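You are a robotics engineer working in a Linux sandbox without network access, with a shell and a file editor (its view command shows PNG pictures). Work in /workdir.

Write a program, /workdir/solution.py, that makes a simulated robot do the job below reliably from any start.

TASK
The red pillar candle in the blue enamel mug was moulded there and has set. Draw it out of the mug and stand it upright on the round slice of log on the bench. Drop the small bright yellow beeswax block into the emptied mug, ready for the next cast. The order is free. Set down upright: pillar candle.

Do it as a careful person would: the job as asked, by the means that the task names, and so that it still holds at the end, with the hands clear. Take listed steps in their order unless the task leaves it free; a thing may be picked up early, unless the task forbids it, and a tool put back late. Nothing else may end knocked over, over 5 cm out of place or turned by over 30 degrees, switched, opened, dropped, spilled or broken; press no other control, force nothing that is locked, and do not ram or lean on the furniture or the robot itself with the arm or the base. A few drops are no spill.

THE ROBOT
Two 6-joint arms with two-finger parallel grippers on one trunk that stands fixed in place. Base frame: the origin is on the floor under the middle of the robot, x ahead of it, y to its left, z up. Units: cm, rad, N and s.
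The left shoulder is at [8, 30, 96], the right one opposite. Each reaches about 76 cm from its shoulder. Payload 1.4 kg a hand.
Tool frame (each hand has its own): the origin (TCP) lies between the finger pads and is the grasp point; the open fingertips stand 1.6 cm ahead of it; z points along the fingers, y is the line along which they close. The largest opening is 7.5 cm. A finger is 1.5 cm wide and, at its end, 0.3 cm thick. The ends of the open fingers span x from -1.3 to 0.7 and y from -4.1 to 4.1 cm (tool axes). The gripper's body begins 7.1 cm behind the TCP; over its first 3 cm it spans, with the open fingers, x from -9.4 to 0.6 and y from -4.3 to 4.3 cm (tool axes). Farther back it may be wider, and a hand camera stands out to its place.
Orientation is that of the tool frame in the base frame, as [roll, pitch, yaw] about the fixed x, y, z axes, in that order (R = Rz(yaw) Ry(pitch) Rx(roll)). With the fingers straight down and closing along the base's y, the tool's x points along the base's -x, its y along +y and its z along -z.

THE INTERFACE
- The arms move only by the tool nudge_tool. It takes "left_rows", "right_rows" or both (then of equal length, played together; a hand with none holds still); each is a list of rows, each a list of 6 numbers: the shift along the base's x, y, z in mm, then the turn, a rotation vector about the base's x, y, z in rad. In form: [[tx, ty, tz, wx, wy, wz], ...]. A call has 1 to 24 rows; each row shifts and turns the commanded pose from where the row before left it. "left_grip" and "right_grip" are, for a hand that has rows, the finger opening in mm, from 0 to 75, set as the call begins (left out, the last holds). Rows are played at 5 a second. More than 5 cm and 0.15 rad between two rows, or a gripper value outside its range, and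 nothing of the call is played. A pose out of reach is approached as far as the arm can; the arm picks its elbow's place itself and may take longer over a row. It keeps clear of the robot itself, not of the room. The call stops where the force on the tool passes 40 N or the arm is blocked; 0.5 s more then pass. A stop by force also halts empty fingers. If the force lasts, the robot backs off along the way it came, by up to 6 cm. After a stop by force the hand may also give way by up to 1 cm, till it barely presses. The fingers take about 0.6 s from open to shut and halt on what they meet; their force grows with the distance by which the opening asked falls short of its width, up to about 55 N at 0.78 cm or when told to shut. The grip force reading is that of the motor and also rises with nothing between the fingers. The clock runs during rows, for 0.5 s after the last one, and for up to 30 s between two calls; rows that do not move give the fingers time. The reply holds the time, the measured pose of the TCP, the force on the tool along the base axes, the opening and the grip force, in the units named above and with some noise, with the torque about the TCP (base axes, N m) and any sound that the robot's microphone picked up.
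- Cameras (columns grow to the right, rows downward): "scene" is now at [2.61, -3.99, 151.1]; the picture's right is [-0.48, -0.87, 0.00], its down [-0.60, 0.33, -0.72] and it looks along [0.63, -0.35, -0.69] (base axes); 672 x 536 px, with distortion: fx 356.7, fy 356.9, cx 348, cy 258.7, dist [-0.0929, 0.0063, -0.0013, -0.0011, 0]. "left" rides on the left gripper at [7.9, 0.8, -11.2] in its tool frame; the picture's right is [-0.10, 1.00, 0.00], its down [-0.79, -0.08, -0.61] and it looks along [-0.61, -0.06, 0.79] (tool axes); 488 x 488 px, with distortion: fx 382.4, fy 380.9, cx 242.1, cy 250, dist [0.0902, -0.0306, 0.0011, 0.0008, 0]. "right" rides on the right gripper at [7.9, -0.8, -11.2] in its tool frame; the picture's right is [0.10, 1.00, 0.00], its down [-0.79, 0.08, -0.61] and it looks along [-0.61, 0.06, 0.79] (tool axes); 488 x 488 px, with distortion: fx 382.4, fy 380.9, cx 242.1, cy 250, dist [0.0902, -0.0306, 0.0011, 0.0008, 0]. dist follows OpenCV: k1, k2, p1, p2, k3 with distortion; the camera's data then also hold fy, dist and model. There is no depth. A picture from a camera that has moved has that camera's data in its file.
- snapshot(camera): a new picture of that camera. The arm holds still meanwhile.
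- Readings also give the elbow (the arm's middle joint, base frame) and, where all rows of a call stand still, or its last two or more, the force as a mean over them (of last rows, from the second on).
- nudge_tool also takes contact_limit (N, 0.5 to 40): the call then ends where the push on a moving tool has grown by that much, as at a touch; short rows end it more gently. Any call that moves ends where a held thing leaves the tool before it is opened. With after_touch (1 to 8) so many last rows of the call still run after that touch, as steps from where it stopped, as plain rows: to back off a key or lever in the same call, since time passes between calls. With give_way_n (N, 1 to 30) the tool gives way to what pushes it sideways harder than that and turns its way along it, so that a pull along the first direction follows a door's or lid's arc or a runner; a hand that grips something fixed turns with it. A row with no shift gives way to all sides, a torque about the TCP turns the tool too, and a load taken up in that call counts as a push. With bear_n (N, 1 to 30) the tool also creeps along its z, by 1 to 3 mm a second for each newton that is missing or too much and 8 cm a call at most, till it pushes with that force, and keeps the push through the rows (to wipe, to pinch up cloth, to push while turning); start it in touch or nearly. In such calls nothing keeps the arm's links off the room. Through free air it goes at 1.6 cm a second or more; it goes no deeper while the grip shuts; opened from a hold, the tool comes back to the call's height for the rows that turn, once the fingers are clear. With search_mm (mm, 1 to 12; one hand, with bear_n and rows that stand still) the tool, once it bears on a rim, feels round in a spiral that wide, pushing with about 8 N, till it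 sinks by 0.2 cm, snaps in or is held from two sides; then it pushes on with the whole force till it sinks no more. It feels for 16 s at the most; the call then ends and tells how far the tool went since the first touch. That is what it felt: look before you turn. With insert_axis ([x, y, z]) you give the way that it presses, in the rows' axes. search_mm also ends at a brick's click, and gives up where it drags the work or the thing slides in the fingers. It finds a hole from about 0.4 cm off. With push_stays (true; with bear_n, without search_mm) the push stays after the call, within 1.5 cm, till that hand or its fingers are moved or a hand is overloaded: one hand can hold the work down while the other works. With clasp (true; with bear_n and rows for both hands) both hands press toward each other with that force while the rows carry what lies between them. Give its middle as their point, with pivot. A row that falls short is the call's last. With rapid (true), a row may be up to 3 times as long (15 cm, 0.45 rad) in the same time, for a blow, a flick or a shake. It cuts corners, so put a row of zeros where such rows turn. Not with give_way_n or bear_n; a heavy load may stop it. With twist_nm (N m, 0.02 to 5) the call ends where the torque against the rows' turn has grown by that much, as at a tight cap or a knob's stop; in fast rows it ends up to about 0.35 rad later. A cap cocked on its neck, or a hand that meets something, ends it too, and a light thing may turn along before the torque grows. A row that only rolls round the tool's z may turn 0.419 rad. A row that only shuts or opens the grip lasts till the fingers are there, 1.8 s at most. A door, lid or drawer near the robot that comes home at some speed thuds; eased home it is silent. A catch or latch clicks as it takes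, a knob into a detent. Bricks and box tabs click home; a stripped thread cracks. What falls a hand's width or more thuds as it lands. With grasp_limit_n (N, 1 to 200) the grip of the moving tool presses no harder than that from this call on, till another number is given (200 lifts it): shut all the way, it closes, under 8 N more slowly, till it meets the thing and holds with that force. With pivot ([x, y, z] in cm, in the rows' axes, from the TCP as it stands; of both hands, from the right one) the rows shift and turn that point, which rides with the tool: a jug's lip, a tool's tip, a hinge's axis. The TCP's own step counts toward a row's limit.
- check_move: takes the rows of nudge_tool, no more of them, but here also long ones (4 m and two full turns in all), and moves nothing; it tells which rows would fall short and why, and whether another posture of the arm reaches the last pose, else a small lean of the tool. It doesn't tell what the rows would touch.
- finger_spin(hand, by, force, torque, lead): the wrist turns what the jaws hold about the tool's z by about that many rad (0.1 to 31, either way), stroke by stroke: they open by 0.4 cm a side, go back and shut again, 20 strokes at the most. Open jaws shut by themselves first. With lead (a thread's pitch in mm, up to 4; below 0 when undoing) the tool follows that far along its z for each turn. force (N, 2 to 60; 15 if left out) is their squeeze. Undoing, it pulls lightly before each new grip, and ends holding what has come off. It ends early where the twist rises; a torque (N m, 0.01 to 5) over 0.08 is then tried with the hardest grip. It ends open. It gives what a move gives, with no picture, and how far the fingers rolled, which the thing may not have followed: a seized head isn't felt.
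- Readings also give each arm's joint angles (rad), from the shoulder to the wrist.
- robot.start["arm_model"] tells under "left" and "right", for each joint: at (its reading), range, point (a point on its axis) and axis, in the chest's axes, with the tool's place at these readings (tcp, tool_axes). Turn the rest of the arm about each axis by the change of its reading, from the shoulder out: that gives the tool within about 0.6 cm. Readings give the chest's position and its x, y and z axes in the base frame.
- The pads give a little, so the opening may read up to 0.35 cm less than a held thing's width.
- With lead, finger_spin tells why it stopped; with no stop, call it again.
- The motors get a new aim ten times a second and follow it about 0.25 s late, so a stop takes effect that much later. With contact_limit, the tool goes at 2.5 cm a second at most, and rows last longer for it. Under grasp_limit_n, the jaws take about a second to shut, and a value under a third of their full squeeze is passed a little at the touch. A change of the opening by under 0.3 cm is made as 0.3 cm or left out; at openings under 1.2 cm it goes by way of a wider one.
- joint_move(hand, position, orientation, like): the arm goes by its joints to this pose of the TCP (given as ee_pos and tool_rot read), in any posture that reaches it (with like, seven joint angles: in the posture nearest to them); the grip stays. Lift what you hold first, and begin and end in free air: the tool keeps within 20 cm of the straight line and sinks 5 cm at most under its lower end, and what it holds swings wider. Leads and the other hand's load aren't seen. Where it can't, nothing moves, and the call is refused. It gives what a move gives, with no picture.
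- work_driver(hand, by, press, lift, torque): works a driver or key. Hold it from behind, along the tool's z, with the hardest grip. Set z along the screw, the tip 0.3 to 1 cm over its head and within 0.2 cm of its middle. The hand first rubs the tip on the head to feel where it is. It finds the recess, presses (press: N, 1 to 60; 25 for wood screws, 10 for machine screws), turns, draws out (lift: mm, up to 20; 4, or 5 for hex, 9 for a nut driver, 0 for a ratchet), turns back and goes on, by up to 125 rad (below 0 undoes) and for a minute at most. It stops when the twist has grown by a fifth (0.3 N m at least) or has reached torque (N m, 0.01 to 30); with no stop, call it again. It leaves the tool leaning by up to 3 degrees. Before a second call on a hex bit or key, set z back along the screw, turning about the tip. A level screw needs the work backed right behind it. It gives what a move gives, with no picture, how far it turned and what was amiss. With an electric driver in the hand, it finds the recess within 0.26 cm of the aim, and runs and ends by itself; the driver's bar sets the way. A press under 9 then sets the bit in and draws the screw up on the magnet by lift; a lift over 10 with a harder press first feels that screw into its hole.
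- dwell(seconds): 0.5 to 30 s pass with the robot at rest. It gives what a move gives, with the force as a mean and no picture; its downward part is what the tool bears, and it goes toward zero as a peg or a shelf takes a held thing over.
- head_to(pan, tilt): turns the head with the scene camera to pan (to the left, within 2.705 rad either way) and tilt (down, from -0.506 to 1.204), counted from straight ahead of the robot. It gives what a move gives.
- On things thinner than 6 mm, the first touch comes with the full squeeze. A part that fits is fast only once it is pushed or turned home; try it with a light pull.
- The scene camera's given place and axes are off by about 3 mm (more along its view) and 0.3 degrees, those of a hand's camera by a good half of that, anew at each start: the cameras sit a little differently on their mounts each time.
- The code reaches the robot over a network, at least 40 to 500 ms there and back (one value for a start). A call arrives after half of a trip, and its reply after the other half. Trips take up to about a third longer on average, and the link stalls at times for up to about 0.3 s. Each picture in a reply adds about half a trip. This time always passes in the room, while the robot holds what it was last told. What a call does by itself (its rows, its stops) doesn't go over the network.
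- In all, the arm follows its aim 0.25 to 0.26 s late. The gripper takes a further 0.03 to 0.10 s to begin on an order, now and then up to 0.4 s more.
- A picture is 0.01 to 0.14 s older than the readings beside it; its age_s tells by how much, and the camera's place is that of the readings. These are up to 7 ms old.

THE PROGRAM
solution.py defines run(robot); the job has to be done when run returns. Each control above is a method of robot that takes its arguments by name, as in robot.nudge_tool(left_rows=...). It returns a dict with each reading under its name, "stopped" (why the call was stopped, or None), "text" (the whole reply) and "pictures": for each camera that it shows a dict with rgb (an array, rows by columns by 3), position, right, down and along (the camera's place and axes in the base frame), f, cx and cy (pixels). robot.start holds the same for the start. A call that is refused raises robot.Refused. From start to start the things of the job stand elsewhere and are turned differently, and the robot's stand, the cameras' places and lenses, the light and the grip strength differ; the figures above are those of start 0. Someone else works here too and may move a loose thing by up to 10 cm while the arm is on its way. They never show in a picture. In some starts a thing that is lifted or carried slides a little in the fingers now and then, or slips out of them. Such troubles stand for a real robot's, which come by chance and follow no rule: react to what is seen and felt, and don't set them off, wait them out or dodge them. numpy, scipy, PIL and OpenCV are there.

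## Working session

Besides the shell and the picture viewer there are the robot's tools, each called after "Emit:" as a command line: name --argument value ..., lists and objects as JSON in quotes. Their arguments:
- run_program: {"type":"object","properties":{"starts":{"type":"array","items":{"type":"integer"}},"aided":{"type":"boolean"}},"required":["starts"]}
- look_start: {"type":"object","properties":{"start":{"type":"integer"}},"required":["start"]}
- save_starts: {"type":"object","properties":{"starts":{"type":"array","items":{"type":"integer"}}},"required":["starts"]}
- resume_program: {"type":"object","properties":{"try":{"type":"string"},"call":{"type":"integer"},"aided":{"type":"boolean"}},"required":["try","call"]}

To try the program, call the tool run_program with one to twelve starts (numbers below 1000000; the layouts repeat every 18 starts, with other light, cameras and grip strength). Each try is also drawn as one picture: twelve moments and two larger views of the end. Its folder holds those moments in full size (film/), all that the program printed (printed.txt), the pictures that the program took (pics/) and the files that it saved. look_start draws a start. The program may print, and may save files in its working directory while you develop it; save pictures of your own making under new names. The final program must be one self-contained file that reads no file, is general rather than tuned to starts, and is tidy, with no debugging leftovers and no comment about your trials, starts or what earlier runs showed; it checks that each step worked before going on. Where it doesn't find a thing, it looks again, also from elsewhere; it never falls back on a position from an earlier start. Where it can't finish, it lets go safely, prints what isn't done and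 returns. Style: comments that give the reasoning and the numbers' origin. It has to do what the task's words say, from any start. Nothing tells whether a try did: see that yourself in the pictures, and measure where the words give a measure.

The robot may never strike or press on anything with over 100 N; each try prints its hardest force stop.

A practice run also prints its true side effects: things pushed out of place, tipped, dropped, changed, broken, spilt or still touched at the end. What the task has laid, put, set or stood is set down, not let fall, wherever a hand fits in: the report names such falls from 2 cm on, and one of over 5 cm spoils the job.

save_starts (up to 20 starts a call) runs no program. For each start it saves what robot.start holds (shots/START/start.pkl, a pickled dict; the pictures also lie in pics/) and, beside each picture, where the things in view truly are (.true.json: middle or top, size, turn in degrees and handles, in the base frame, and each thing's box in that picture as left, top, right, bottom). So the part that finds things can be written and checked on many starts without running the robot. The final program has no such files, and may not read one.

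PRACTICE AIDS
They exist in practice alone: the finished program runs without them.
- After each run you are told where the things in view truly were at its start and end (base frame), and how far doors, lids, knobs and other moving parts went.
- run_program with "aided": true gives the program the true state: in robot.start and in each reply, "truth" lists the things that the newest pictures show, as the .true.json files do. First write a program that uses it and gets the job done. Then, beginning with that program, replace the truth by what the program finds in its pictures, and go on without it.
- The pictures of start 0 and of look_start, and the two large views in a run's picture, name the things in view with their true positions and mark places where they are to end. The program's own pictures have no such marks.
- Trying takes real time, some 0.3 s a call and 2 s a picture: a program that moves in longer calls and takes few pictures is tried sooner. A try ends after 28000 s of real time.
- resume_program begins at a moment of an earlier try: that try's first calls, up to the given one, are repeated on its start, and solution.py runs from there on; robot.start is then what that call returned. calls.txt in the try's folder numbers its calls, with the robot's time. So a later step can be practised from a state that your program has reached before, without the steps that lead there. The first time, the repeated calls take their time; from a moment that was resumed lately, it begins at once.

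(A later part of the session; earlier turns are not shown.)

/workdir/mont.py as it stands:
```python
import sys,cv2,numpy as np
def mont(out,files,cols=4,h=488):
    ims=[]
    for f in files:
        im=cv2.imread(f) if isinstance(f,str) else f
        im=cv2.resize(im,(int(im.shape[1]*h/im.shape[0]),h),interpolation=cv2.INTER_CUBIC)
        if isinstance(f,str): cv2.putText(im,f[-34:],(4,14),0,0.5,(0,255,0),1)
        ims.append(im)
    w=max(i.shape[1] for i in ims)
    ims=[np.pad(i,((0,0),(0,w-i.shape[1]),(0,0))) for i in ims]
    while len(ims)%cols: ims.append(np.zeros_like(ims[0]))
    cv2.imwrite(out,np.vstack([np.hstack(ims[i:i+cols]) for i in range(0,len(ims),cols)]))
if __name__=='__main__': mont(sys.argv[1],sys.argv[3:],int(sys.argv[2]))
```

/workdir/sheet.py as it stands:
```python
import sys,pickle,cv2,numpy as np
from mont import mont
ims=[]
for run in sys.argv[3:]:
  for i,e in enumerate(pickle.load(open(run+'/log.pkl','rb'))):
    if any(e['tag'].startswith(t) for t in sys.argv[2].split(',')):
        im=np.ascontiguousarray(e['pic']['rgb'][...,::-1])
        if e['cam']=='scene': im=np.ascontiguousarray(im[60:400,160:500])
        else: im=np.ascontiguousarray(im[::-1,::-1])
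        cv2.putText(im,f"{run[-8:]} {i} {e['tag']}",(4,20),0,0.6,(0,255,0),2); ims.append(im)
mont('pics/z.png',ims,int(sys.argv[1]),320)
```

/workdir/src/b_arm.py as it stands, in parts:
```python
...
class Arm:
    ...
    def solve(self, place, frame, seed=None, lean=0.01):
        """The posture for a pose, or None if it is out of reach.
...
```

Emit:
run_program --starts '[2,5,6,8,10,13,14,15]' --aided true

```text
start 2: the program ran to its end; ended at 147 s after 119 calls; force stops 0; side effects: none; picture: runs/010_start2/film.png
truly, at the start (base frame, cm): pillar candle middle [66.3, -7.0, 99.6], turned -90.0 degrees; plain log slice middle [69.4, 11.8, 92.7], turned 158.0 degrees; beeswax block middle [60.9, -15.8, 93.5], turned -175.0 degrees; wicked candle jar middle [63.3, 29.0, 95.5], turned -90.0 degrees; beeswax block middle [68.5, -22.1, 73.0], turned -94.0 degrees; enamel mug middle [68.2, -7.0, 96.3], turned 0.0 degrees; birdhouse front middle [60.0, 63.0, 92.9], turned 2.0 degrees; electric branding iron middle [79.2, -33.0, 95.6], turned 0.0 degrees; craft drawer middle [73.3, 6.0, 74.5], slid to 0.0 (shut 0.0, open 42.0); branding iron switch middle [82.0, -33.0, 99.4], turned to -0.0 degrees (shut 0.0, open 50.0)
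truly, at the end (base frame, cm): pillar candle middle [69.7, 11.9, 100.4], turned -62.0 degrees; plain log slice middle [69.4, 11.8, 92.7], turned 158.0 degrees; beeswax block middle [65.0, -7.2, 95.6], turned -169.0 degrees; old horseshoe middle [59.7, -53.0, 92.5], turned -90.0 degrees; birdhouse front middle [60.0, 63.0, 92.9], turned 2.0 degrees; wicked candle jar middle [63.3, 29.0, 95.5], turned -90.0 degrees
truly, parts that move: craft drawer slides from 0 (shut) to 420 (open) mm: 0 at the start, 0 to 0 on the way, 0 at the end; branding iron switch turns from 0 (shut) to 50 (open) degrees: -0 at the start, -0 to -0 on the way, -0 at the end; tumbler lid turns from 0 (shut) to 100 (open) degrees: -0 at the start, -0 to -0 on the way, -0 at the end; wax spigot turns from 0 (shut) to 80 (open) degrees: 0 at the start, 0 to 0 on the way, 0 at the end; wax melter dial turns from 0 (shut) to 90 (open) degrees: 0 at the start, 0 to 0 on the way, 0 at the end; tumbler switch turns from 0 (shut) to 50 (open) degrees: 0 at the start, 0 to 0 on the way, 0 at the end

start 5: the program ran to its end; ended at 103 s after 70 calls; force stops 0; side effects: none; picture: runs/010_start5/film.png
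truly, at the start (base frame, cm): pillar candle middle [63.0, -21.9, 99.6], turned -90.0 degrees; plain log slice middle [66.1, -0.7, 92.7], turned 32.0 degrees; beeswax block middle [54.4, -36.8, 93.5], turned -105.0 degrees; enamel mug middle [64.9, -21.9, 96.3], turned 0.0 degrees; wicked candle jar middle [60.0, 14.1, 95.5], turned -90.0 degrees; beeswax block middle [68.5, -27.1, 73.0], turned -94.0 degrees; beeswax block middle [68.6, 27.0, 73.0], turned -98.0 degrees; beeswax block middle [68.5, 36.1, 73.0], turned -100.0 degrees; beeswax block middle [68.4, -18.2, 73.0], turned -90.0 degrees; beeswax block middle [68.5, 18.1, 73.0], turned -100.0 degrees; electric branding iron middle [79.2, -38.0, 95.6], turned 0.0 degrees
truly, at the end (base frame, cm): pillar candle middle [66.1, -0.7, 100.4], turned -73.0 degrees; plain log slice middle [66.1, -0.7, 92.7], turned 32.0 degrees; beeswax block middle [61.8, -21.3, 95.6], turned -149.0 degrees; birdhouse front middle [60.0, 58.0, 92.9], turned 2.0 degrees; old horseshoe middle [59.7, -58.0, 92.5], turned -90.0 degrees; birch block middle [60.0, 78.0, 94.5], turned -86.0 degrees; enamel mug middle [64.9, -21.8, 96.3], turned 0.0 degrees
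truly, parts that move: tumbler lid turns from 0 (shut) to 100 (open) degrees: -0 at the start, -0 to -0 on the way, -0 at the end; branding iron switch turns from 0 (shut) to 50 (open) degrees: -0 at the start, -0 to -0 on the way, -0 at the end; tumbler switch turns from 0 (shut) to 50 (open) degrees: 0 at the start, 0 to 0 on the way, 0 at the end; craft drawer slides from 0 (shut) to 420 (open) mm: 0 at the start, 0 to 0 on the way, 0 at the end; wax melter dial turns from 0 (shut) to 90 (open) degrees: 0 at the start, 0 to 0 on the way, 0 at the end; wax spigot turns from 0 (shut) to 80 (open) degrees: 0 at the start, 0 to 0 on the way, 0 at the end

start 6: the program ran to its end; ended at 112 s after 77 calls; force stops 0; side effects: none; picture: runs/010_start6/film.png
truly, at the start (base frame, cm): pillar candle middle [63.0, -10.7, 99.6], turned -90.0 degrees; plain log slice middle [67.3, 8.7, 92.7], turned 163.0 degrees; beeswax block middle [57.1, -34.3, 93.5], turned 131.0 degrees; wicked candle jar middle [60.0, 25.3, 95.5], turned -90.0 degrees; enamel mug middle [64.9, -10.7, 96.3], turned 0.0 degrees; craft drawer middle [73.3, 11.0, 74.5], slid to 0.0 (shut 0.0, open 42.0); electric branding iron middle [79.2, -28.0, 95.6], turned 0.0 degrees; birdhouse front middle [60.0, 68.0, 92.9], turned 2.0 degrees
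truly, at the end (base frame, cm): pillar candle middle [67.2, 8.0, 100.4], turned -66.0 degrees; plain log slice middle [67.3, 8.7, 92.7], turned 163.0 degrees; beeswax block middle [57.1, -34.3, 93.5], turned 131.0 degrees; old horseshoe middle [59.7, -48.0, 92.5], turned -90.0 degrees; enamel mug middle [64.9, -10.7, 96.3], turned 0.0 degrees; electric branding iron middle [79.2, -28.0, 95.6], turned 0.0 degrees; wire wheel switch middle [72.0, -60.0, 95.0], turned to -0.0 degrees (shut 0.0, open 50.0); birdhouse front middle [60.0, 68.0, 92.9], turned 2.0 degrees; wicked candle jar middle [60.0, 25.3, 95.5], turned -90.0 degrees
truly, parts that move: craft drawer slides from 0 (shut) to 420 (open) mm: 0 at the start, 0 to 0 on the way, 0 at the end; wire wheel switch turns from 0 (shut) to 50 (open) degrees: -0 at the start, -0 to -0 on the way, -0 at the end; tumbler lid turns from 0 (shut) to 100 (open) degrees: -0 at the start, -0 to -0 on the way, -0 at the end; wax melter dial turns from 0 (shut) to 90 (open) degrees: 0 at the start, 0 to 0 on the way, 0 at the end; wax spigot turns from 0 (shut) to 80 (open) degrees: 0 at the start, 0 to 0 on the way, 0 at the end; tumbler switch turns from 0 (shut) to 50 (open) degrees: 0 at the start, 0 to 0 on the way, 0 at the end; branding iron switch turns from 0 (shut) to 50 (open) degrees: -0 at the start, -0 to -0 on the way, -0 at the end

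start 8: the program ran to its end; ended at 166 s after 120 calls; force stops 0; side effects: camp mug tipped; log slice was pushed out of place; camp mug was pushed out of place; picture: runs/010_start8/film.png
truly, at the start (base frame, cm): pillar candle middle [59.2, -12.0, 99.6], turned -90.0 degrees; plain log slice middle [67.9, 13.4, 92.7], turned -24.0 degrees; beeswax block middle [55.5, -24.1, 93.5], turned 80.0 degrees; wicked candle jar middle [56.2, 24.0, 95.5], turned -90.0 degrees; enamel mug middle [61.1, -12.0, 96.3], turned 0.0 degrees; beeswax block middle [68.5, -27.1, 73.0], turned -94.0 degrees; beeswax block middle [68.6, 27.0, 73.0], turned -98.0 degrees; beeswax block middle [68.5, 36.1, 73.0], turned -100.0 degrees; birdhouse front middle [60.0, 58.0, 92.9], turned 2.0 degrees; beeswax block middle [68.4, -18.2, 73.0], turned -90.0 degrees; old horseshoe middle [59.7, -58.0, 92.5], turned -90.0 degrees; electric branding iron middle [79.2, -38.0, 95.6], turned 0.0 degrees
truly, at the end (base frame, cm): pillar candle middle [70.1, 20.3, 100.4], turned -61.0 degrees; plain log slice middle [70.2, 21.0, 92.7], turned -28.0 degrees; beeswax block middle [71.4, 7.8, 93.8], turned -60.0 degrees; camp mug top [74.6, 11.7, 96.0], turned -85.0 degrees; birdhouse front middle [60.0, 58.0, 92.9], turned 2.0 degrees; wicked candle jar middle [51.7, 24.6, 95.5], turned -86.0 degrees; old horseshoe middle [59.7, -58.0, 92.5], turned -90.0 degrees; birch block middle [60.0, 78.0, 94.5], turned -86.0 degrees
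truly, parts that move: wax spigot turns from 0 (shut) to 80 (open) degrees: 0 at the start, 0 to 0 on the way, 0 at the end; craft drawer slides from 0 (shut) to 420 (open) mm: 0 at the start, 0 to 0 on the way, 0 at the end; tumbler lid turns from 0 (shut) to 100 (open) degrees: -0 at the start, -0 to -0 on the way, -0 at the end; wax melter dial turns from 0 (shut) to 90 (open) degrees: 0 at the start, 0 to 0 on the way, 0 at the end; tumbler switch turns from 0 (shut) to 50 (open) degrees: 0 at the start, 0 to 0 on the way, 0 at the end; drill press ram slides from 0 (shut) to 80 (open) mm: -0 at the start, -0 to -0 on the way, -0 at the end; drill press switch turns from 0 (shut) to 50 (open) degrees: -0 at the start, -0 to -0 on the way, -0 at the end; drill press lever turns from 0 (shut) to 85 (open) degrees: -0 at the start, -0 to -0 on the way, -0 at the end

start 10: the program ran to its end; ended at 100 s after 73 calls; force stops 0; side effects: none; picture: runs/010_start10/film.png
truly, at the start (base frame, cm): pillar candle middle [63.0, -13.8, 99.6], turned -90.0 degrees; plain log slice middle [60.2, 5.1, 92.7], turned -35.0 degrees; wicked candle jar middle [60.0, 22.2, 95.5], turned -90.0 degrees; enamel mug middle [64.9, -13.8, 96.3], turned 0.0 degrees; beeswax block middle [68.5, -22.1, 73.0], turned -94.0 degrees; birdhouse front middle [60.0, 63.0, 92.9], turned 2.0 degrees; electric branding iron middle [79.2, -33.0, 95.6], turned 0.0 degrees; craft drawer middle [73.3, 6.0, 74.5], slid to 0.0 (shut 0.0, open 42.0); branding iron switch middle [82.0, -33.0, 99.4], turned to -0.0 degrees (shut 0.0, open 50.0)
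truly, at the end (base frame, cm): pillar candle middle [59.9, 5.5, 100.4], turned -72.0 degrees; plain log slice middle [60.2, 5.1, 92.7], turned -35.0 degrees; beeswax block middle [61.9, -12.9, 95.6], turned 33.0 degrees; old horseshoe middle [59.7, -53.0, 92.5], turned -90.0 degrees; birdhouse front middle [60.0, 63.0, 92.9], turned 2.0 degrees; wicked candle jar middle [60.0, 22.2, 95.5], turned -90.0 degrees
truly, parts that move: craft drawer slides from 0 (shut) to 420 (open) mm: 0 at the start, 0 to 0 on the way, 0 at the end; branding iron switch turns from 0 (shut) to 50 (open) degrees: -0 at the start, -0 to -0 on the way, -0 at the end; tumbler lid turns from 0 (shut) to 100 (open) degrees: -0 at the start, -0 to -0 on the way, -0 at the end; wax melter dial turns from 0 (shut) to 90 (open) degrees: 0 at the start, 0 to 0 on the way, 0 at the end; wax spigot turns from 0 (shut) to 80 (open) degrees: 0 at the start, 0 to 0 on the way, 0 at the end; wire wheel switch turns from 0 (shut) to 50 (open) degrees: -0 at the start, -0 to -0 on the way, -0 at the end

start 13: the program ran to its end; ended at 94 s after 74 calls; force stops 0; side effects: none; picture: runs/010_start13/film.png
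truly, at the start (base frame, cm): pillar candle middle [68.0, 7.7, 99.6], turned -90.0 degrees; plain log slice middle [65.5, 28.4, 92.7], turned 58.0 degrees; beeswax block middle [60.5, -4.9, 93.5], turned -158.0 degrees; wicked candle jar middle [65.0, 43.7, 95.5], turned -90.0 degrees; enamel mug middle [69.9, 7.7, 96.3], turned 0.0 degrees; birdhouse front middle [65.0, 63.0, 92.9], turned 2.0 degrees
truly, at the end (base frame, cm): pillar candle middle [65.5, 28.6, 100.4], turned -72.0 degrees; plain log slice middle [65.5, 28.4, 92.7], turned 57.0 degrees; beeswax block middle [66.8, 7.2, 95.6], turned -173.0 degrees; old horseshoe middle [64.7, -53.0, 92.5], turned -90.0 degrees; wicked candle jar middle [65.0, 43.7, 95.5], turned -90.0 degrees; birdhouse front middle [65.0, 63.0, 92.9], turned 2.0 degrees
truly, parts that move: wax spigot turns from 0 (shut) to 80 (open) degrees: 0 at the start, 0 to 0 on the way, 0 at the end; wax melter dial turns from 0 (shut) to 90 (open) degrees: 0 at the start, 0 to 0 on the way, 0 at the end; craft drawer slides from 0 (shut) to 420 (open) mm: 0 at the start, 0 to 0 on the way, 0 at the end; tumbler lid turns from 0 (shut) to 100 (open) degrees: -0 at the start, -0 to -0 on the way, -0 at the end; drill press ram slides from 0 (shut) to 80 (open) mm: -0 at the start, -0 to -0 on the way, -0 at the end; drill press switch turns from 0 (shut) to 50 (open) degrees: -0 at the start, -0 to -0 on the way, -0 at the end; drill press lever turns from 0 (shut) to 85 (open) degrees: -0 at the start, -0 to -0 on the way, -0 at the end; branding iron switch turns from 0 (shut) to 50 (open) degrees: -0 at the start, -0 to -0 on the way, -0 at the end

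start 14: the program ran to its end; ended at 107 s after 80 calls; force stops 0; side effects: none; picture: runs/010_start14/film.png
truly, at the start (base frame, cm): pillar candle middle [63.0, -8.4, 99.6], turned -90.0 degrees; plain log slice middle [64.4, 11.0, 92.7], turned 26.0 degrees; beeswax block middle [64.5, -17.8, 93.5], turned 179.0 degrees; wicked candle jar middle [60.0, 27.6, 95.5], turned -90.0 degrees; old horseshoe middle [59.7, -48.0, 92.5], turned -90.0 degrees; beeswax block middle [68.5, 28.1, 73.0], turned -100.0 degrees; enamel mug middle [64.9, -8.4, 96.3], turned 0.0 degrees; beeswax block middle [68.3, 19.2, 73.0], turned -97.0 degrees; beeswax block middle [68.5, -17.1, 73.0], turned -94.0 degrees; craft drawer middle [73.3, 11.0, 74.5], slid to 0.0 (shut 0.0, open 42.0); electric branding iron middle [79.2, -28.0, 95.6], turned 0.0 degrees; birdhouse front middle [60.0, 68.0, 92.9], turned 2.0 degrees; branding iron switch middle [82.0, -28.0, 99.4], turned to -0.0 degrees (shut 0.0, open 50.0); wire wheel switch middle [72.0, -60.0, 95.0], turned to -0.0 degrees (shut 0.0, open 50.0)
truly, at the end (base frame, cm): pillar candle middle [65.1, 10.5, 100.4], turned -77.0 degrees; plain log slice middle [64.4, 11.0, 92.7], turned 26.0 degrees; beeswax block middle [61.8, -8.5, 95.6], turned -166.0 degrees; old horseshoe middle [59.7, -48.0, 92.5], turned -90.0 degrees; wicked candle jar middle [60.0, 27.6, 95.5], turned -90.0 degrees; birdhouse front middle [60.0, 68.0, 92.9], turned 2.0 degrees; polish slurry jug middle [61.0, -75.8, 96.0], turned -90.0 degrees; wire wheel switch middle [72.0, -60.0, 95.0], turned to -0.0 degrees (shut 0.0, open 50.0)
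truly, parts that move: craft drawer slides from 0 (shut) to 420 (open) mm: 0 at the start, 0 to 0 on the way, 0 at the end; branding iron switch turns from 0 (shut) to 50 (open) degrees: -0 at the start, -0 to -0 on the way, -0 at the end; wire wheel switch turns from 0 (shut) to 50 (open) degrees: -0 at the start, -0 to -0 on the way, -0 at the end; tumbler lid turns from 0 (shut) to 100 (open) degrees: -0 at the start, -0 to -0 on the way, -0 at the end; wax melter dial turns from 0 (shut) to 90 (open) degrees: 0 at the start, 0 to 0 on the way, 0 at the end; wax spigot turns from 0 (shut) to 80 (open) degrees: 0 at the start, 0 to 0 on the way, 0 at the end; tumbler switch turns from 0 (shut) to 50 (open) degrees: 0 at the start, 0 to 0 on the way, 0 at the end

start 15: the program ran to its end; ended at 81 s after 61 calls; force stops 1, the hardest at 40 N; side effects: none; picture: runs/010_start15/film.png
truly, at the start (base frame, cm): pillar candle middle [63.0, -17.1, 99.6], turned -90.0 degrees; plain log slice middle [59.0, -1.4, 92.7], turned -65.0 degrees; beeswax block middle [57.3, -27.0, 93.5], turned -142.0 degrees; wicked candle jar middle [60.0, 18.9, 95.5], turned -90.0 degrees; enamel mug middle [64.9, -17.1, 96.3], turned 0.0 degrees; beeswax block middle [68.6, 32.0, 73.0], turned -98.0 degrees; beeswax block middle [68.5, 23.1, 73.0], turned -100.0 degrees; beeswax block middle [68.5, 41.1, 73.0], turned -100.0 degrees; beeswax block middle [68.3, 14.2, 73.0], turned -97.0 degrees; birdhouse front middle [60.0, 63.0, 92.9], turned 2.0 degrees; electric branding iron middle [79.2, -33.0, 95.6], turned 0.0 degrees; craft drawer middle [73.3, 6.0, 74.5], slid to 0.0 (shut 0.0, open 42.0)
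truly, at the end (base frame, cm): pillar candle middle [59.1, -2.1, 100.4], turned -78.0 degrees; plain log slice middle [59.0, -1.4, 92.7], turned -65.0 degrees; beeswax block middle [57.7, -27.2, 93.5], turned -150.0 degrees; enamel mug middle [64.7, -17.1, 96.3], turned -9.0 degrees; electric branding iron middle [79.2, -33.0, 95.6], turned 0.0 degrees; old horseshoe middle [59.7, -53.0, 92.5], turned -90.0 degrees; birdhouse front middle [60.0, 63.0, 92.9], turned 2.0 degrees; wire wheel switch middle [72.0, -65.0, 95.0], turned to -0.0 degrees (shut 0.0, open 50.0); stone tumbler middle [94.2, -5.0, 99.9], turned -90.0 degrees; tumbler lid middle [92.5, -5.0, 107.2], turned to -0.0 degrees (shut 0.0, open 100.0); craft drawer middle [73.3, 6.0, 74.5], slid to 0.0 (shut 0.0, open 42.0); wicked candle jar middle [60.0, 18.9, 95.5], turned -90.0 degrees
truly, parts that move: craft drawer slides from 0 (shut) to 420 (open) mm: 0 at the start, 0 to 0 on the way, 0 at the end; wire wheel switch turns from 0 (shut) to 50 (open) degrees: -0 at the start, -0 to -0 on the way, -0 at the end; tumbler lid turns from 0 (shut) to 100 (open) degrees: -0 at the start, -0 to -0 on the way, -0 at the end; branding iron switch turns from 0 (shut) to 50 (open) degrees: -0 at the start, -0 to -0 on the way, -0 at the end; wax melter dial turns from 0 (shut) to 90 (open) degrees: 0 at the start, 0 to 0 on the way, 0 at the end; wax spigot turns from 0 (shut) to 80 (open) degrees: 0 at the start, 0 to 0 on the way, 0 at the end; tumbler switch turns from 0 (shut) to 50 (open) degrees: 0 at the start, 0 to 0 on the way, 0 at the end
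```

```bash
cd /workdir; for s in 8 15; do echo == $s; cat runs/010_start$s/out.txt | tr -s ' '| cut -c1-190; done; grep -h -e STOP -e SND -e setback runs/010*/out.txt | cut -c1-150; python3 - <<'E'
import pickle,numpy as np
np.set_printoptions(precision=2,suppress=True,linewidth=170)
for p in pickle.load(open('runs/010_start8/plays.pkl','rb'))[8:32]:
    print(p['side'][0],len(p['cmd']),p['load'],p['w'],'cmd-q',(p['cmd'][-1]-p['q'])*100,'want-q',(p['path'][-1]-p['q'])*100,p['C'])
E
```

```text
== 8
4 survey C [59.2, -12.0, 99.6] 0 M [61.1, -12.0, 96.3] B ([55.5, -24.1, 93.5], 80.0, 0) L [67.9, 13.4]
16 candle held l [ 59.96 -12.54 103.47] w 6.19 C [59.2, -12.0, 99.7] 3 M [61.0, -12.0, 96.3] B ([55.5, -24.1, 93.5], 80.0, 0) L [67.9, 13.4]
26 candle held l [ 59.78 -12.46 114.71] w 6.12 C [58.3, -11.7, 106.9] 4 M [59.6, -11.1, 96.3] B ([55.5, -24.1, 93.5], 80.0, 0) L [67.9, 13.4]
31 candle held l [ 68.79 13.18 107.42] w 6.12 C [67.2, 13.0, 99.8] 4 M [67.0, 10.5, 96.3] B ([55.5, -24.1, 93.5], 80.0, 0) L [67.9, 13.4]
40 candle down l [ 68.87 12.94 106.96] w 6.12 C [67.8, 13.0, 99.7] 2 M [67.6, 10.6, 96.3] B ([55.5, -24.1, 93.5], 80.0, 0) L [70.2, 20.9]
46 survey C [67.7, 12.8, 99.6] 0 M [67.6, 10.6, 96.3] B ([55.5, -24.1, 93.5], 80.0, 0) L [70.2, 20.9]
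58 candle held l [ 68.55 12.64 103.49] w 6.23 C [67.8, 12.8, 99.7] 2 M [67.6, 10.6, 96.3] B ([55.5, -24.1, 93.5], 80.0, 0) L [70.2, 20.9]
66 candle held l [ 68.58 12.63 113.96] w 6.19 C [67.7, 12.7, 110.0] 3 M [67.6, 10.6, 96.3] B ([55.5, -24.1, 93.5], 80.0, 0) L [70.2, 20.9]
71 candle held l [ 70.98 20.75 114.45] w 6.19 C [70.1, 20.4, 110.4] 3 M [67.6, 10.6, 96.3] B ([55.5, -24.1, 93.5], 80.0, 0) L [70.2, 20.9]
80 candle down l [ 70.94 20.75 104.27] w 6.19 C [70.1, 20.5, 100.5] 2 M [67.6, 10.6, 96.3] B ([55.5, -24.1, 93.5], 80.0, 0) L [70.2, 20.9]
86 survey C [70.1, 20.2, 100.4] 0 M [67.6, 10.6, 96.3] B ([55.5, -24.1, 93.5], 80.0, 0) L [70.2, 20.9]
block plan 3.6 6.2 [-0.27 -0.2 -0.94] 1.0 False
98 block held r [ 55.63 -22.82 95.1 ] w 3.6 C [70.1, 20.2, 100.4] 0 M [67.6, 10.6, 96.3] B ([55.7, -24.1, 93.7], 82.0, 7) L [70.2, 20.9]
120 survey C [70.1, 20.3, 100.4] 0 M [78.4, 10.3, 95.2] B ([71.4, 7.8, 93.8], -60.0, 90) L [70.2, 21.0]
setback no arm can take the block
== 15
4 survey C [63.0, -17.1, 99.6] 0 M [64.9, -17.1, 96.3] B ([57.3, -27.0, 93.5], -142.0, 0) L [59.0, -1.4]
21 candle held r [ 64.07 -16.7 103.8 ] w 6.2 C [63.5, -17.1, 99.7] 2 M [65.1, -16.8, 96.3] B ([57.3, -27.0, 93.5], -142.0, 0) L [59.0, -1.4]
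30 candle held r [ 63.82 -16.97 114.52] w 6.2 C [63.0, -17.2, 110.1] 3 M [64.7, -17.1, 96.3] B ([57.3, -27.0, 93.5], -142.0, 0) L [59.0, -1.4]
34 candle held r [ 59.8 -0.94 107.47] w 6.2 C [59.3, -2.1, 102.9] 4 M [64.7, -17.1, 96.3] B ([57.3, -27.0, 93.5], -142.0, 0) L [59.0, -1.4]
43 candle down r [ 59.67 -1. 104.8 ] w 6.17 C [59.2, -2.0, 100.5] 2 M [64.7, -17.1, 96.3] B ([57.3, -27.0, 93.5], -142.0, 0) L [59.0, -1.4]
49 survey C [59.1, -2.1, 100.4] 0 M [64.7, -17.1, 96.3] B ([57.3, -27.0, 93.5], -142.0, 0) L [59.0, -1.4]
block plan 3.6 6.2 [-0.41 0. -0.91] 9.0 False
 STOP 61 stopped in row 2 (right hand): the force on the tool passed its limit at 40 N (the readings are from after the stop); the commanded pose is now the measured one
setback stopped in row 2 (right hand): the force on the tool passed its limit at 40 N (the readings are from after the stop); the commanded pose is now the measured one
   STOP 61 stopped in row 2 (right hand): the force on the tool passed its limit at 40 N (the readings are from after the stop); the commanded pose is
setback stopped in row 2 (right hand): the force on the tool passed its limit at 40 N (the readings are from after the stop); the commanded pose is no
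setback a pose is out of the right arm's reach
setback no arm can take the block
l 5 0.0 7.49 cmd-q [ 0.17  1.56 -1.79  1.51 -0.24  0.51] want-q [ 0.03 -0.12 -0.62  1.62 -0.03  0.19] [59.2, -12.0, 99.6]
l 4 0.0 6.19 cmd-q [ 0.17  1.36 -0.39 -0.09 -0.24  0.81] want-q [ 0.03 -0.32  0.78  0.02 -0.03  0.49] [59.2, -12.0, 99.7]
l 5 4.1 6.19 cmd-q [ 0.27 -1.85 -2.65 -9.04 -0.04  0.81] want-q [ 0.13 -0.12  0.98  0.52  0.17  0.49] [59.2, -12.0, 99.8]
l 5 4.1 6.12 cmd-q [-0.03 -2.49 -2.14 -3.62  0.26  0.81] want-q [-0.17 -0.75  1.5   5.94  0.47  0.49] [59.2, -12.4, 99.7]
l 2 4.1 6.12 cmd-q [-0.17 -2.93 -0.67  0.12 -0.04  0.93] want-q [-0.17 -0.55  1.7   4.64 -0.23  0.19] [59.1, -12.3, 99.7]
l 2 4.1 6.12 cmd-q [-0.12 -2.5   0.38  0.49  0.17  1.19] want-q [0.03 0.35 1.3  2.94 0.17 0.29] [58.8, -12.1, 99.7]
l 5 4.1 6.12 cmd-q [-0.12 -2.34 -3.35 -3.94  0.17  1.19] want-q [ 0.03  0.51 -2.44 -1.49  0.17  0.29] [57.9, -11.3, 99.9]
l 2 4.1 6.12 cmd-q [-0.09 -1.91 -3.93 -7.5  -0.18  0.83] want-q [ 0.03  0.51 -0.94 -3.79 -0.33 -0.31] [57.8, -11.3, 100.1]
l 2 4.1 6.12 cmd-q [ -0.06  -1.98  -2.92 -10.32  -0.46   0.37] want-q [ 0.03  0.01  0.86 -3.39 -0.33 -0.51] [58.0, -11.5, 100.7]
l 5 4.1 6.12 cmd-q [ 0.04 -1.93 -2.98 -7.78 -0.36  0.37] want-q [ 0.13  0.06  0.78 -0.85 -0.23 -0.51] [58.3, -11.7, 104.0]
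l 5 4.1 6.12 cmd-q [-0.06 -2.2  -2.23 -8.   -0.36  0.37] want-q [ 0.03 -0.21  1.46 -1.07 -0.23 -0.51] [58.3, -11.7, 106.9]
l 20 4.1 6.12 cmd-q [-0.79 -3.32 -2.65 -6.76  1.94 -0.13] want-q [-0.7  -1.52  1.13  0.17  2.07 -1.01] [67.1, 12.1, 99.8]
l 2 4.1 6.12 cmd-q [-0.98 -4.41 -1.59 -7.31  2.1  -0.89] want-q [-0.3  -1.32  1.23 -0.53  0.47 -0.91] [67.2, 12.5, 99.8]
l 2 4.1 6.12 cmd-q [-0.94 -4.83 -1.55 -7.16  1.7  -0.76] want-q [ 0.   -0.62  0.23  0.07 -0.33 -0.01] [67.2, 12.9, 99.8]
l 6 4.1 6.12 cmd-q [-0.94 -2.54 -0.16 -4.71  1.5  -0.26] want-q [ 0.    1.67  1.6   2.52 -0.53  0.49] [67.7, 12.9, 99.7]
l 2 4.1 6.12 cmd-q [-0.94 -1.12  0.59 -1.87  1.36  0.15] want-q [ 0.    1.67  1.    3.22 -0.23  0.49] [67.7, 12.9, 99.7]
l 2 4.1 6.12 cmd-q [-0.93  0.3   0.64  2.37  1.36  0.57] want-q [ 0.    1.67  0.2   4.82 -0.03  0.49] [67.7, 13.0, 99.7]
l 2 4.1 6.12 cmd-q [-0.93  1.52  0.6   2.67  1.34  0.79] want-q [ 0.    1.47 -0.    5.12 -0.03  0.29] [67.8, 13.0, 99.7]
l 2 4.1 6.12 cmd-q [-0.93  2.77  0.4   2.87  1.32  0.93] want-q [ 0.    1.47 -0.2   5.32 -0.03  0.19] [67.8, 13.0, 99.7]
l 5 4.1 6.12 cmd-q [-0.93  3.7   1.72  2.34  1.12  0.93] want-q [ 0.    2.4   1.1   4.79 -0.23  0.19] [67.8, 13.0, 99.7]
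l 8 0.0 6.12 cmd-q [-0.3   2.5   1.3   4.89  0.17  0.49] want-q [-0.3   2.5   1.3   4.89  0.17  0.49] [67.8, 13.0, 99.7]
l 2 0.0 6.12 cmd-q [ 0.   0.  -0.2  0.4  0.2  0.4] want-q [ 0.   0.  -0.2  0.4  0.2  0.4] [67.8, 12.9, 99.7]
l 4 0.0 7.49 cmd-q [ 0.   0.2 -0.2 -0.1  0.2  0.4] want-q [ 0.   0.2 -0.2 -0.1  0.2  0.4] [67.7, 12.8, 99.6]
l 8 0.0 7.49 cmd-q [ 0.06 -1.18  0.61 -1.14  0.16  0.4 ] want-q [ 0.06 -1.18  0.61 -1.14  0.16  0.4 ] [67.7, 12.8, 99.6]
```

View /workdir/runs/010_start8/film.png

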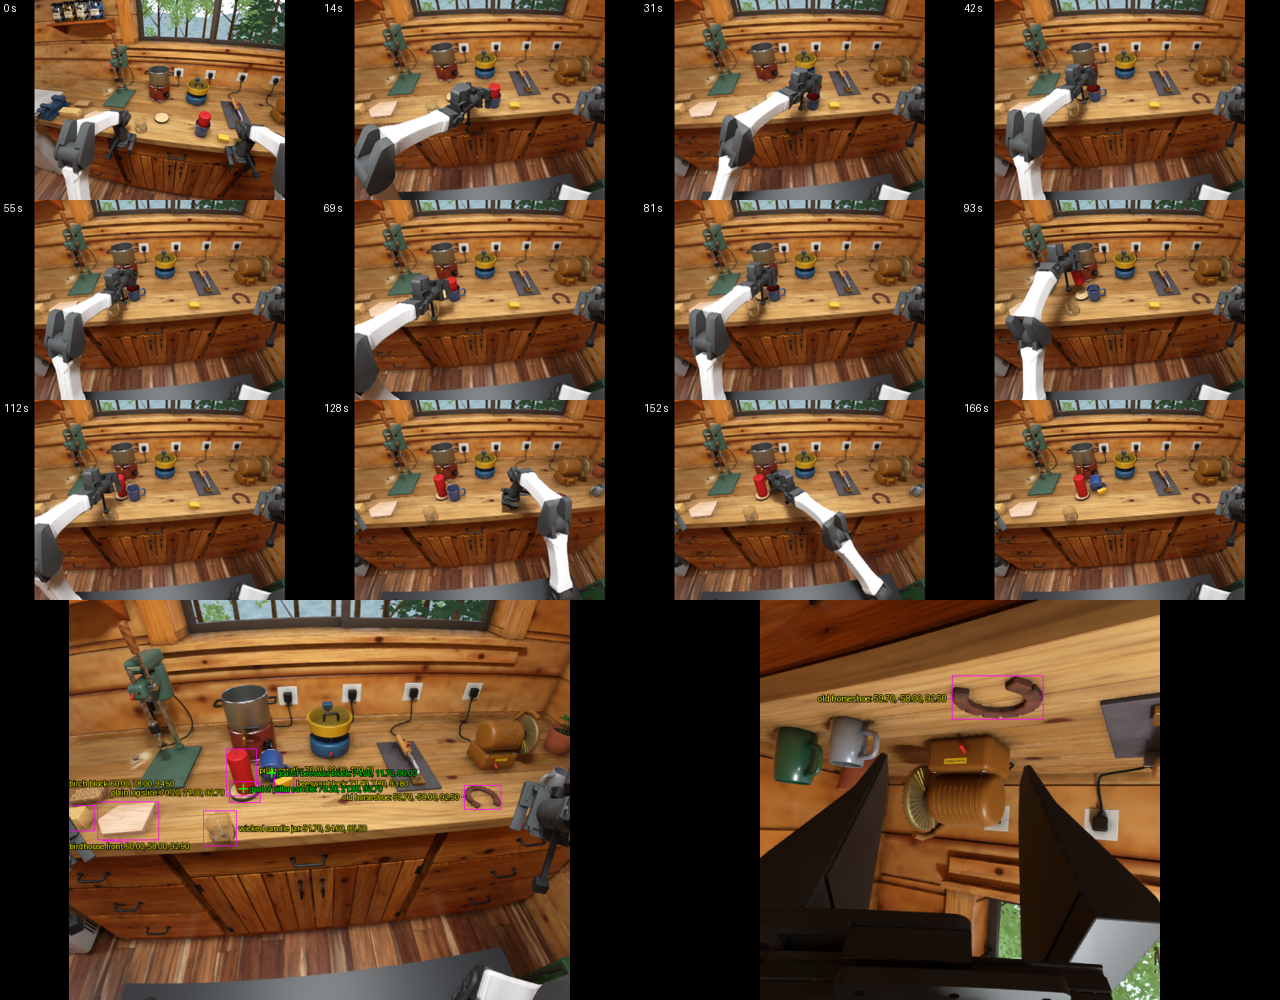

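```bash
cd /workdir; cat > t5.py <<'E'
import pickle,numpy as np,glob
np.set_printoptions(precision=1,suppress=True,linewidth=170)
for d in sorted(glob.glob('runs/010*')):
  P=pickle.load(open(d+'/plays.pkl','rb'))
  for side in ('left','right'):
    Q=[p for p in P if p['side']==side]
    if len(Q)<15: continue
    out=[]
    for j in range(6):
      X=[];Y=[]
      for a,p in zip(Q,Q[1:]):
        dq=p['q'][j]-a['q'][j]
        c=np.r_[a['cmd'][-1][j],p['cmd'][:,j]]
        tail=c[-1]-c[max(0,len(c)-4)]
        held=p['load']>1 and p['C'][2]>101
        free=(p['load']<1 and (p['w']>5 and not 6.05<p['w']<6.45 or p['w']<4) ) or held
        if abs(dq)>0.006 and free and np.sign(tail)==np.sign(dq) and (np.all(np.diff(c)*np.sign(dq)>-1e-3)):
            X.append([np.sign(dq),1,p['sag'][-1][j]*held*4.1,np.sign(dq)*held]);Y.append(p['cmd'][-1][j]-p['q'][j]-p['sag'][-1][j]*p['load'])
      X=np.array(X);Y=np.array(Y)
      if len(Y)<4: out.append('   --   ');continue
      w=np.linalg.solve(X.T@X+np.diag([0,0,1e-5,0.3])+1e-6*np.eye(4),X.T@Y)
      out.append('f%4.1f b%4.1f L%4.1f r%3.1f'%(w[0]*100,w[1]*100,w[3]*100,np.std(Y-X@w)*100))
    print(d[-7:],side[0],' | '.join(out))
E
python3 t5.py
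```

```text
start10 r f-0.2 b 0.5 L-0.0 r0.1 | f 1.0 b 0.5 L 0.0 r0.3 | f 0.8 b-0.7 L 0.2 r0.5 | f 0.7 b-0.0 L 0.0 r0.6 |    --    |    --   
start13 l    --    | f 0.8 b 0.2 L 0.4 r0.5 | f 1.2 b-0.1 L-0.4 r0.3 | f 1.2 b 0.3 L-0.2 r0.4 | f-0.2 b 0.1 L 0.2 r0.2 |    --   
start13 r    --    | f 1.4 b 0.1 L 0.0 r0.6 | f 0.2 b-0.1 L 0.0 r1.3 | f 0.8 b 0.3 L 0.0 r0.6 |    --    |    --   
start14 r f 0.3 b-0.2 L 0.1 r0.2 | f 1.4 b 0.1 L-0.1 r0.6 | f 0.9 b 0.0 L-0.3 r0.6 | f 0.8 b-0.0 L-0.5 r0.6 | f 0.2 b-0.4 L 0.2 r0.3 | f 0.3 b-0.3 L 0.1 r0.4
start15 r f 0.8 b-0.5 L 0.1 r0.1 | f 1.3 b 0.4 L-0.0 r0.6 | f 0.8 b 0.1 L-0.0 r0.4 | f 2.2 b 1.3 L-1.6 r2.4 | f-0.0 b-0.7 L 0.0 r0.3 |    --   
_start2 l    --    | f 1.1 b-0.1 L 1.0 r0.3 | f 0.9 b-0.5 L 0.2 r0.8 | f 0.8 b 0.1 L 0.0 r0.7 |    --    |    --   
_start2 r f 0.2 b 0.2 L-0.1 r0.2 | f 1.2 b 0.2 L 0.8 r0.4 | f 0.9 b-0.5 L 0.8 r0.7 | f 1.0 b-0.1 L 0.5 r0.6 | f 0.3 b-0.0 L 0.0 r0.3 |    --   
_start5 r f 0.4 b-0.1 L-0.0 r0.2 | f 1.0 b-0.2 L 0.0 r0.3 | f 0.7 b-0.0 L-0.0 r0.4 | f 0.7 b-0.4 L 0.0 r0.4 |    --    |    --   
_start6 l    --    | f 0.9 b 0.0 L-0.8 r0.5 | f 0.8 b 0.1 L-0.9 r1.3 | f 0.7 b 0.1 L 0.0 r0.7 |    --    |    --   
_start6 r f 0.3 b 0.3 L 0.1 r0.4 | f 1.3 b 0.0 L-0.1 r0.6 | f 1.2 b-0.0 L-0.4 r1.2 | f 1.0 b 0.2 L-0.7 r0.5 |    --    |    --   
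_start8 l f 0.2 b-0.1 L-0.2 r0.0 | f 1.1 b 0.2 L 0.1 r0.4 | f 0.7 b-0.3 L-0.1 r0.6 | f 0.8 b-0.2 L-0.5 r0.6 |    --    |    --   
_start8 r    --    | f 1.5 b-0.1 L 0.0 r0.5 | f 0.9 b-0.4 L 0.0 r1.0 | f 1.0 b 0.1 L 0.0 r0.7 |    --    |    --   
```

```bash
cd /workdir; python3 sheet.py 6 candle runs/010_start13 runs/010_start15 runs/010_start5 runs/010_start8; python3 -c "
import cv2; im=cv2.imread('pics/z.png'); print(im.shape); cv2.imwrite('pics/z.png',cv2.resize(im[:320*5],None,fx=.75,fy=.75,interpolation=cv2.INTER_AREA))"
```

```text
(1920, 1920, 3)
```

View /workdir/pics/z.png

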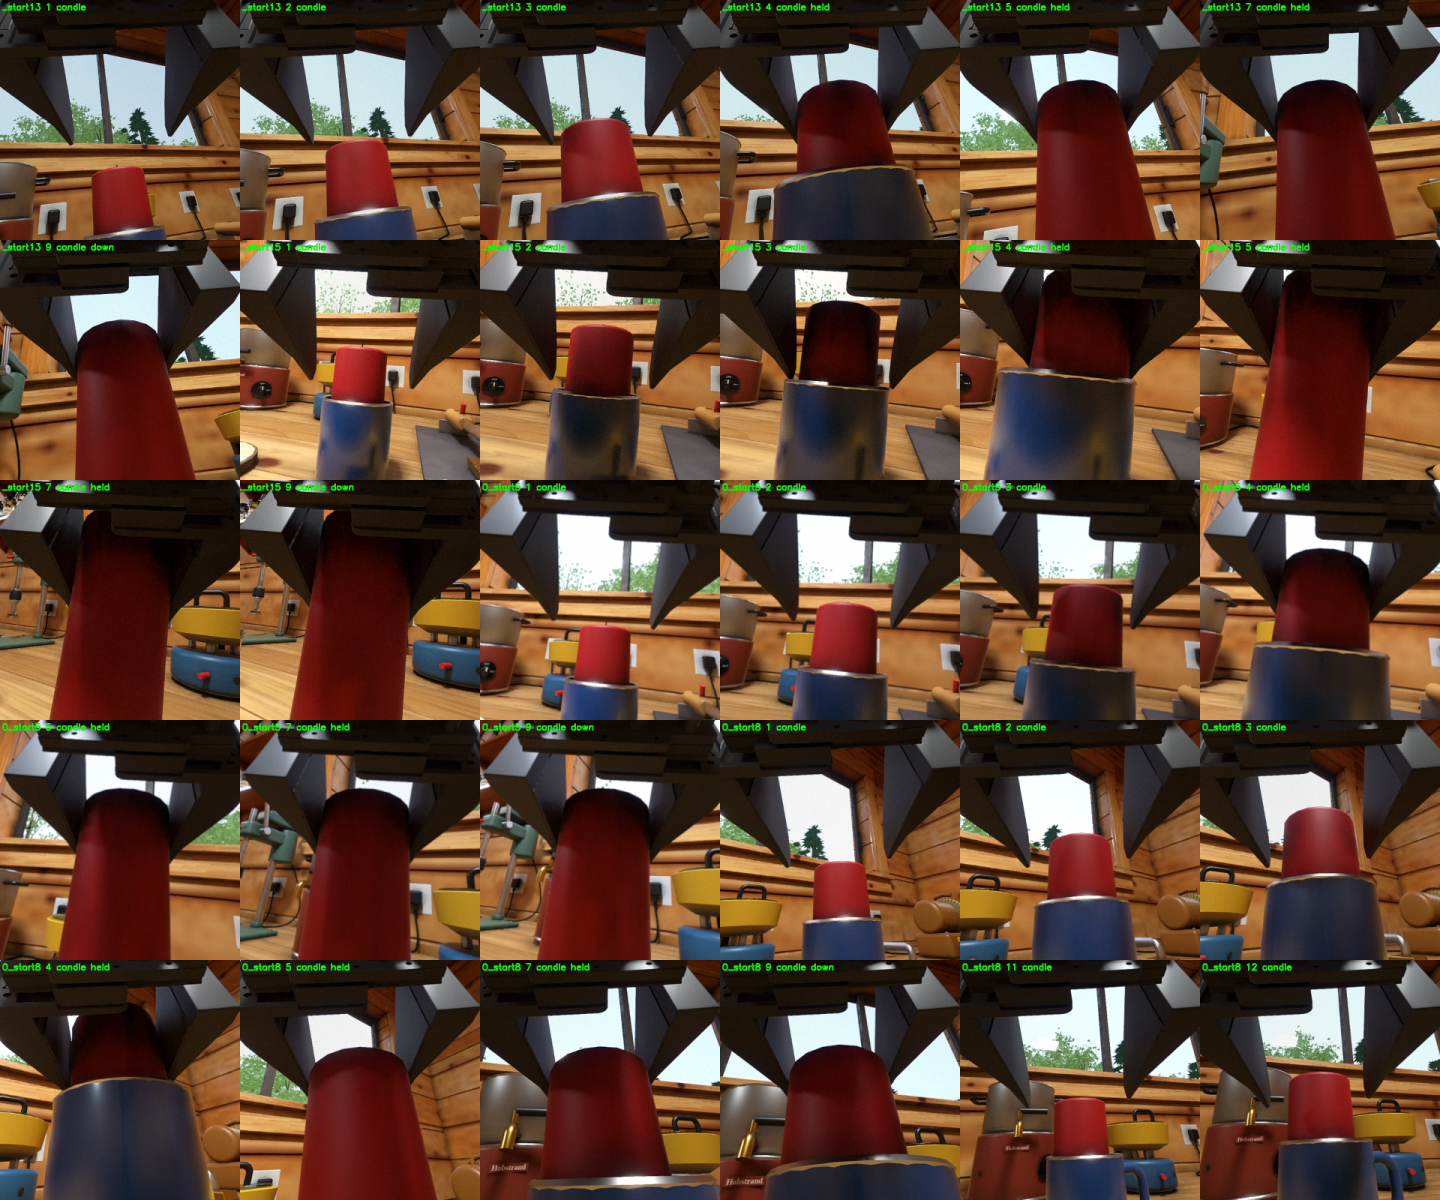

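```bash
cd /workdir; python3 sheet.py 7 block,mug runs/010_start13 runs/010_start2 runs/010_start5 runs/010_start14 runs/010_start10; python3 -c "
import cv2; im=cv2.imread('pics/z.png'); print(im.shape); cv2.imwrite('pics/z.png',cv2.resize(im[:320*5],None,fx=.72,fy=.72,interpolation=cv2.INTER_AREA))"
```

```text
(1600, 2240, 3)
```

View /workdir/pics/z.png

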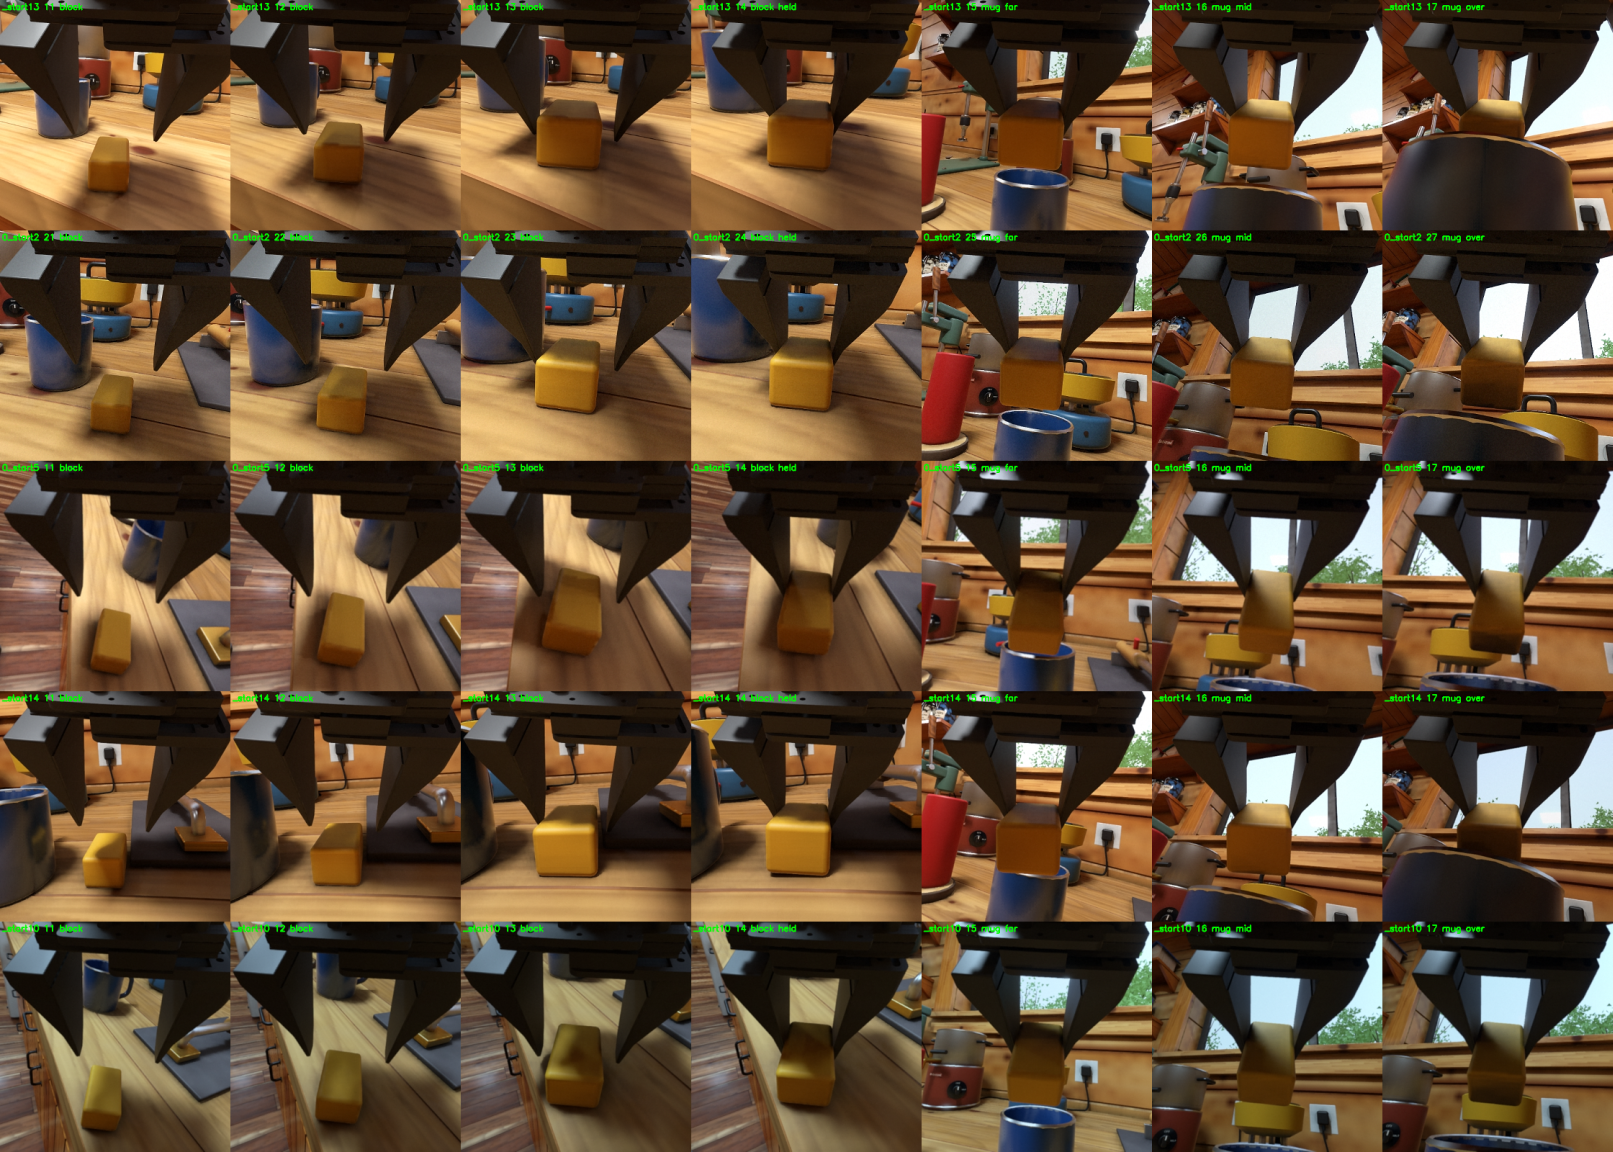

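```bash
cd /workdir; cat > t6.py <<'E'
import pickle,numpy as np,cv2,glob,sys
from mont import mont
def feats(rgb):
    r,g,b=np.log(cv2.GaussianBlur(rgb.astype(np.float32),(0,0),0.8)+6).transpose(2,0,1)
    return [(r-2*g+b+0.5)/2.5,(-(r-2*g+b)+0.3)/2,(g-b)/2.5,(b-r+1.2)/2]
rows=[]
def add(rgb):
    rows.extend([np.ascontiguousarray(rgb[...,::-1])]+[cv2.applyColorMap((np.clip(f,0,1)*255).astype(np.uint8),cv2.COLORMAP_TURBO) for f in feats(rgb)[0:4]])
for s,k in ((13,0),(5,1),(14,1),(10,2)):
    L=pickle.load(open(f'runs/010_start{s}/log.pkl','rb'))
    e=[e for e in L if e['tag']=='survey'][k]
    add(cv2.resize(e['pic']['rgb'][130:330,240:520],(392,280)))
mont('pics/z.png',rows,5,280)
rows=[]
for s,k in ((13,11),(5,12),(14,11),(10,15),(2,25)):
    L=pickle.load(open(f'runs/010_start{s}/log.pkl','rb'))
    add(np.ascontiguousarray(L[k]['pic']['rgb'][::-1,::-1][150:]))
mont('pics/z2.png',rows,5,220)
print(L[11]['truth']['beeswax block'])
E
python3 t6.py
```

```text
{'name': 'beeswax block', 'centre': [60.9, -15.8, 93.5], 'size': [6.0, 3.6, 3.0], 'yaw': -175.0, 'tilt': 0, 'foot_top_z': [92.0, 95.0]}
```

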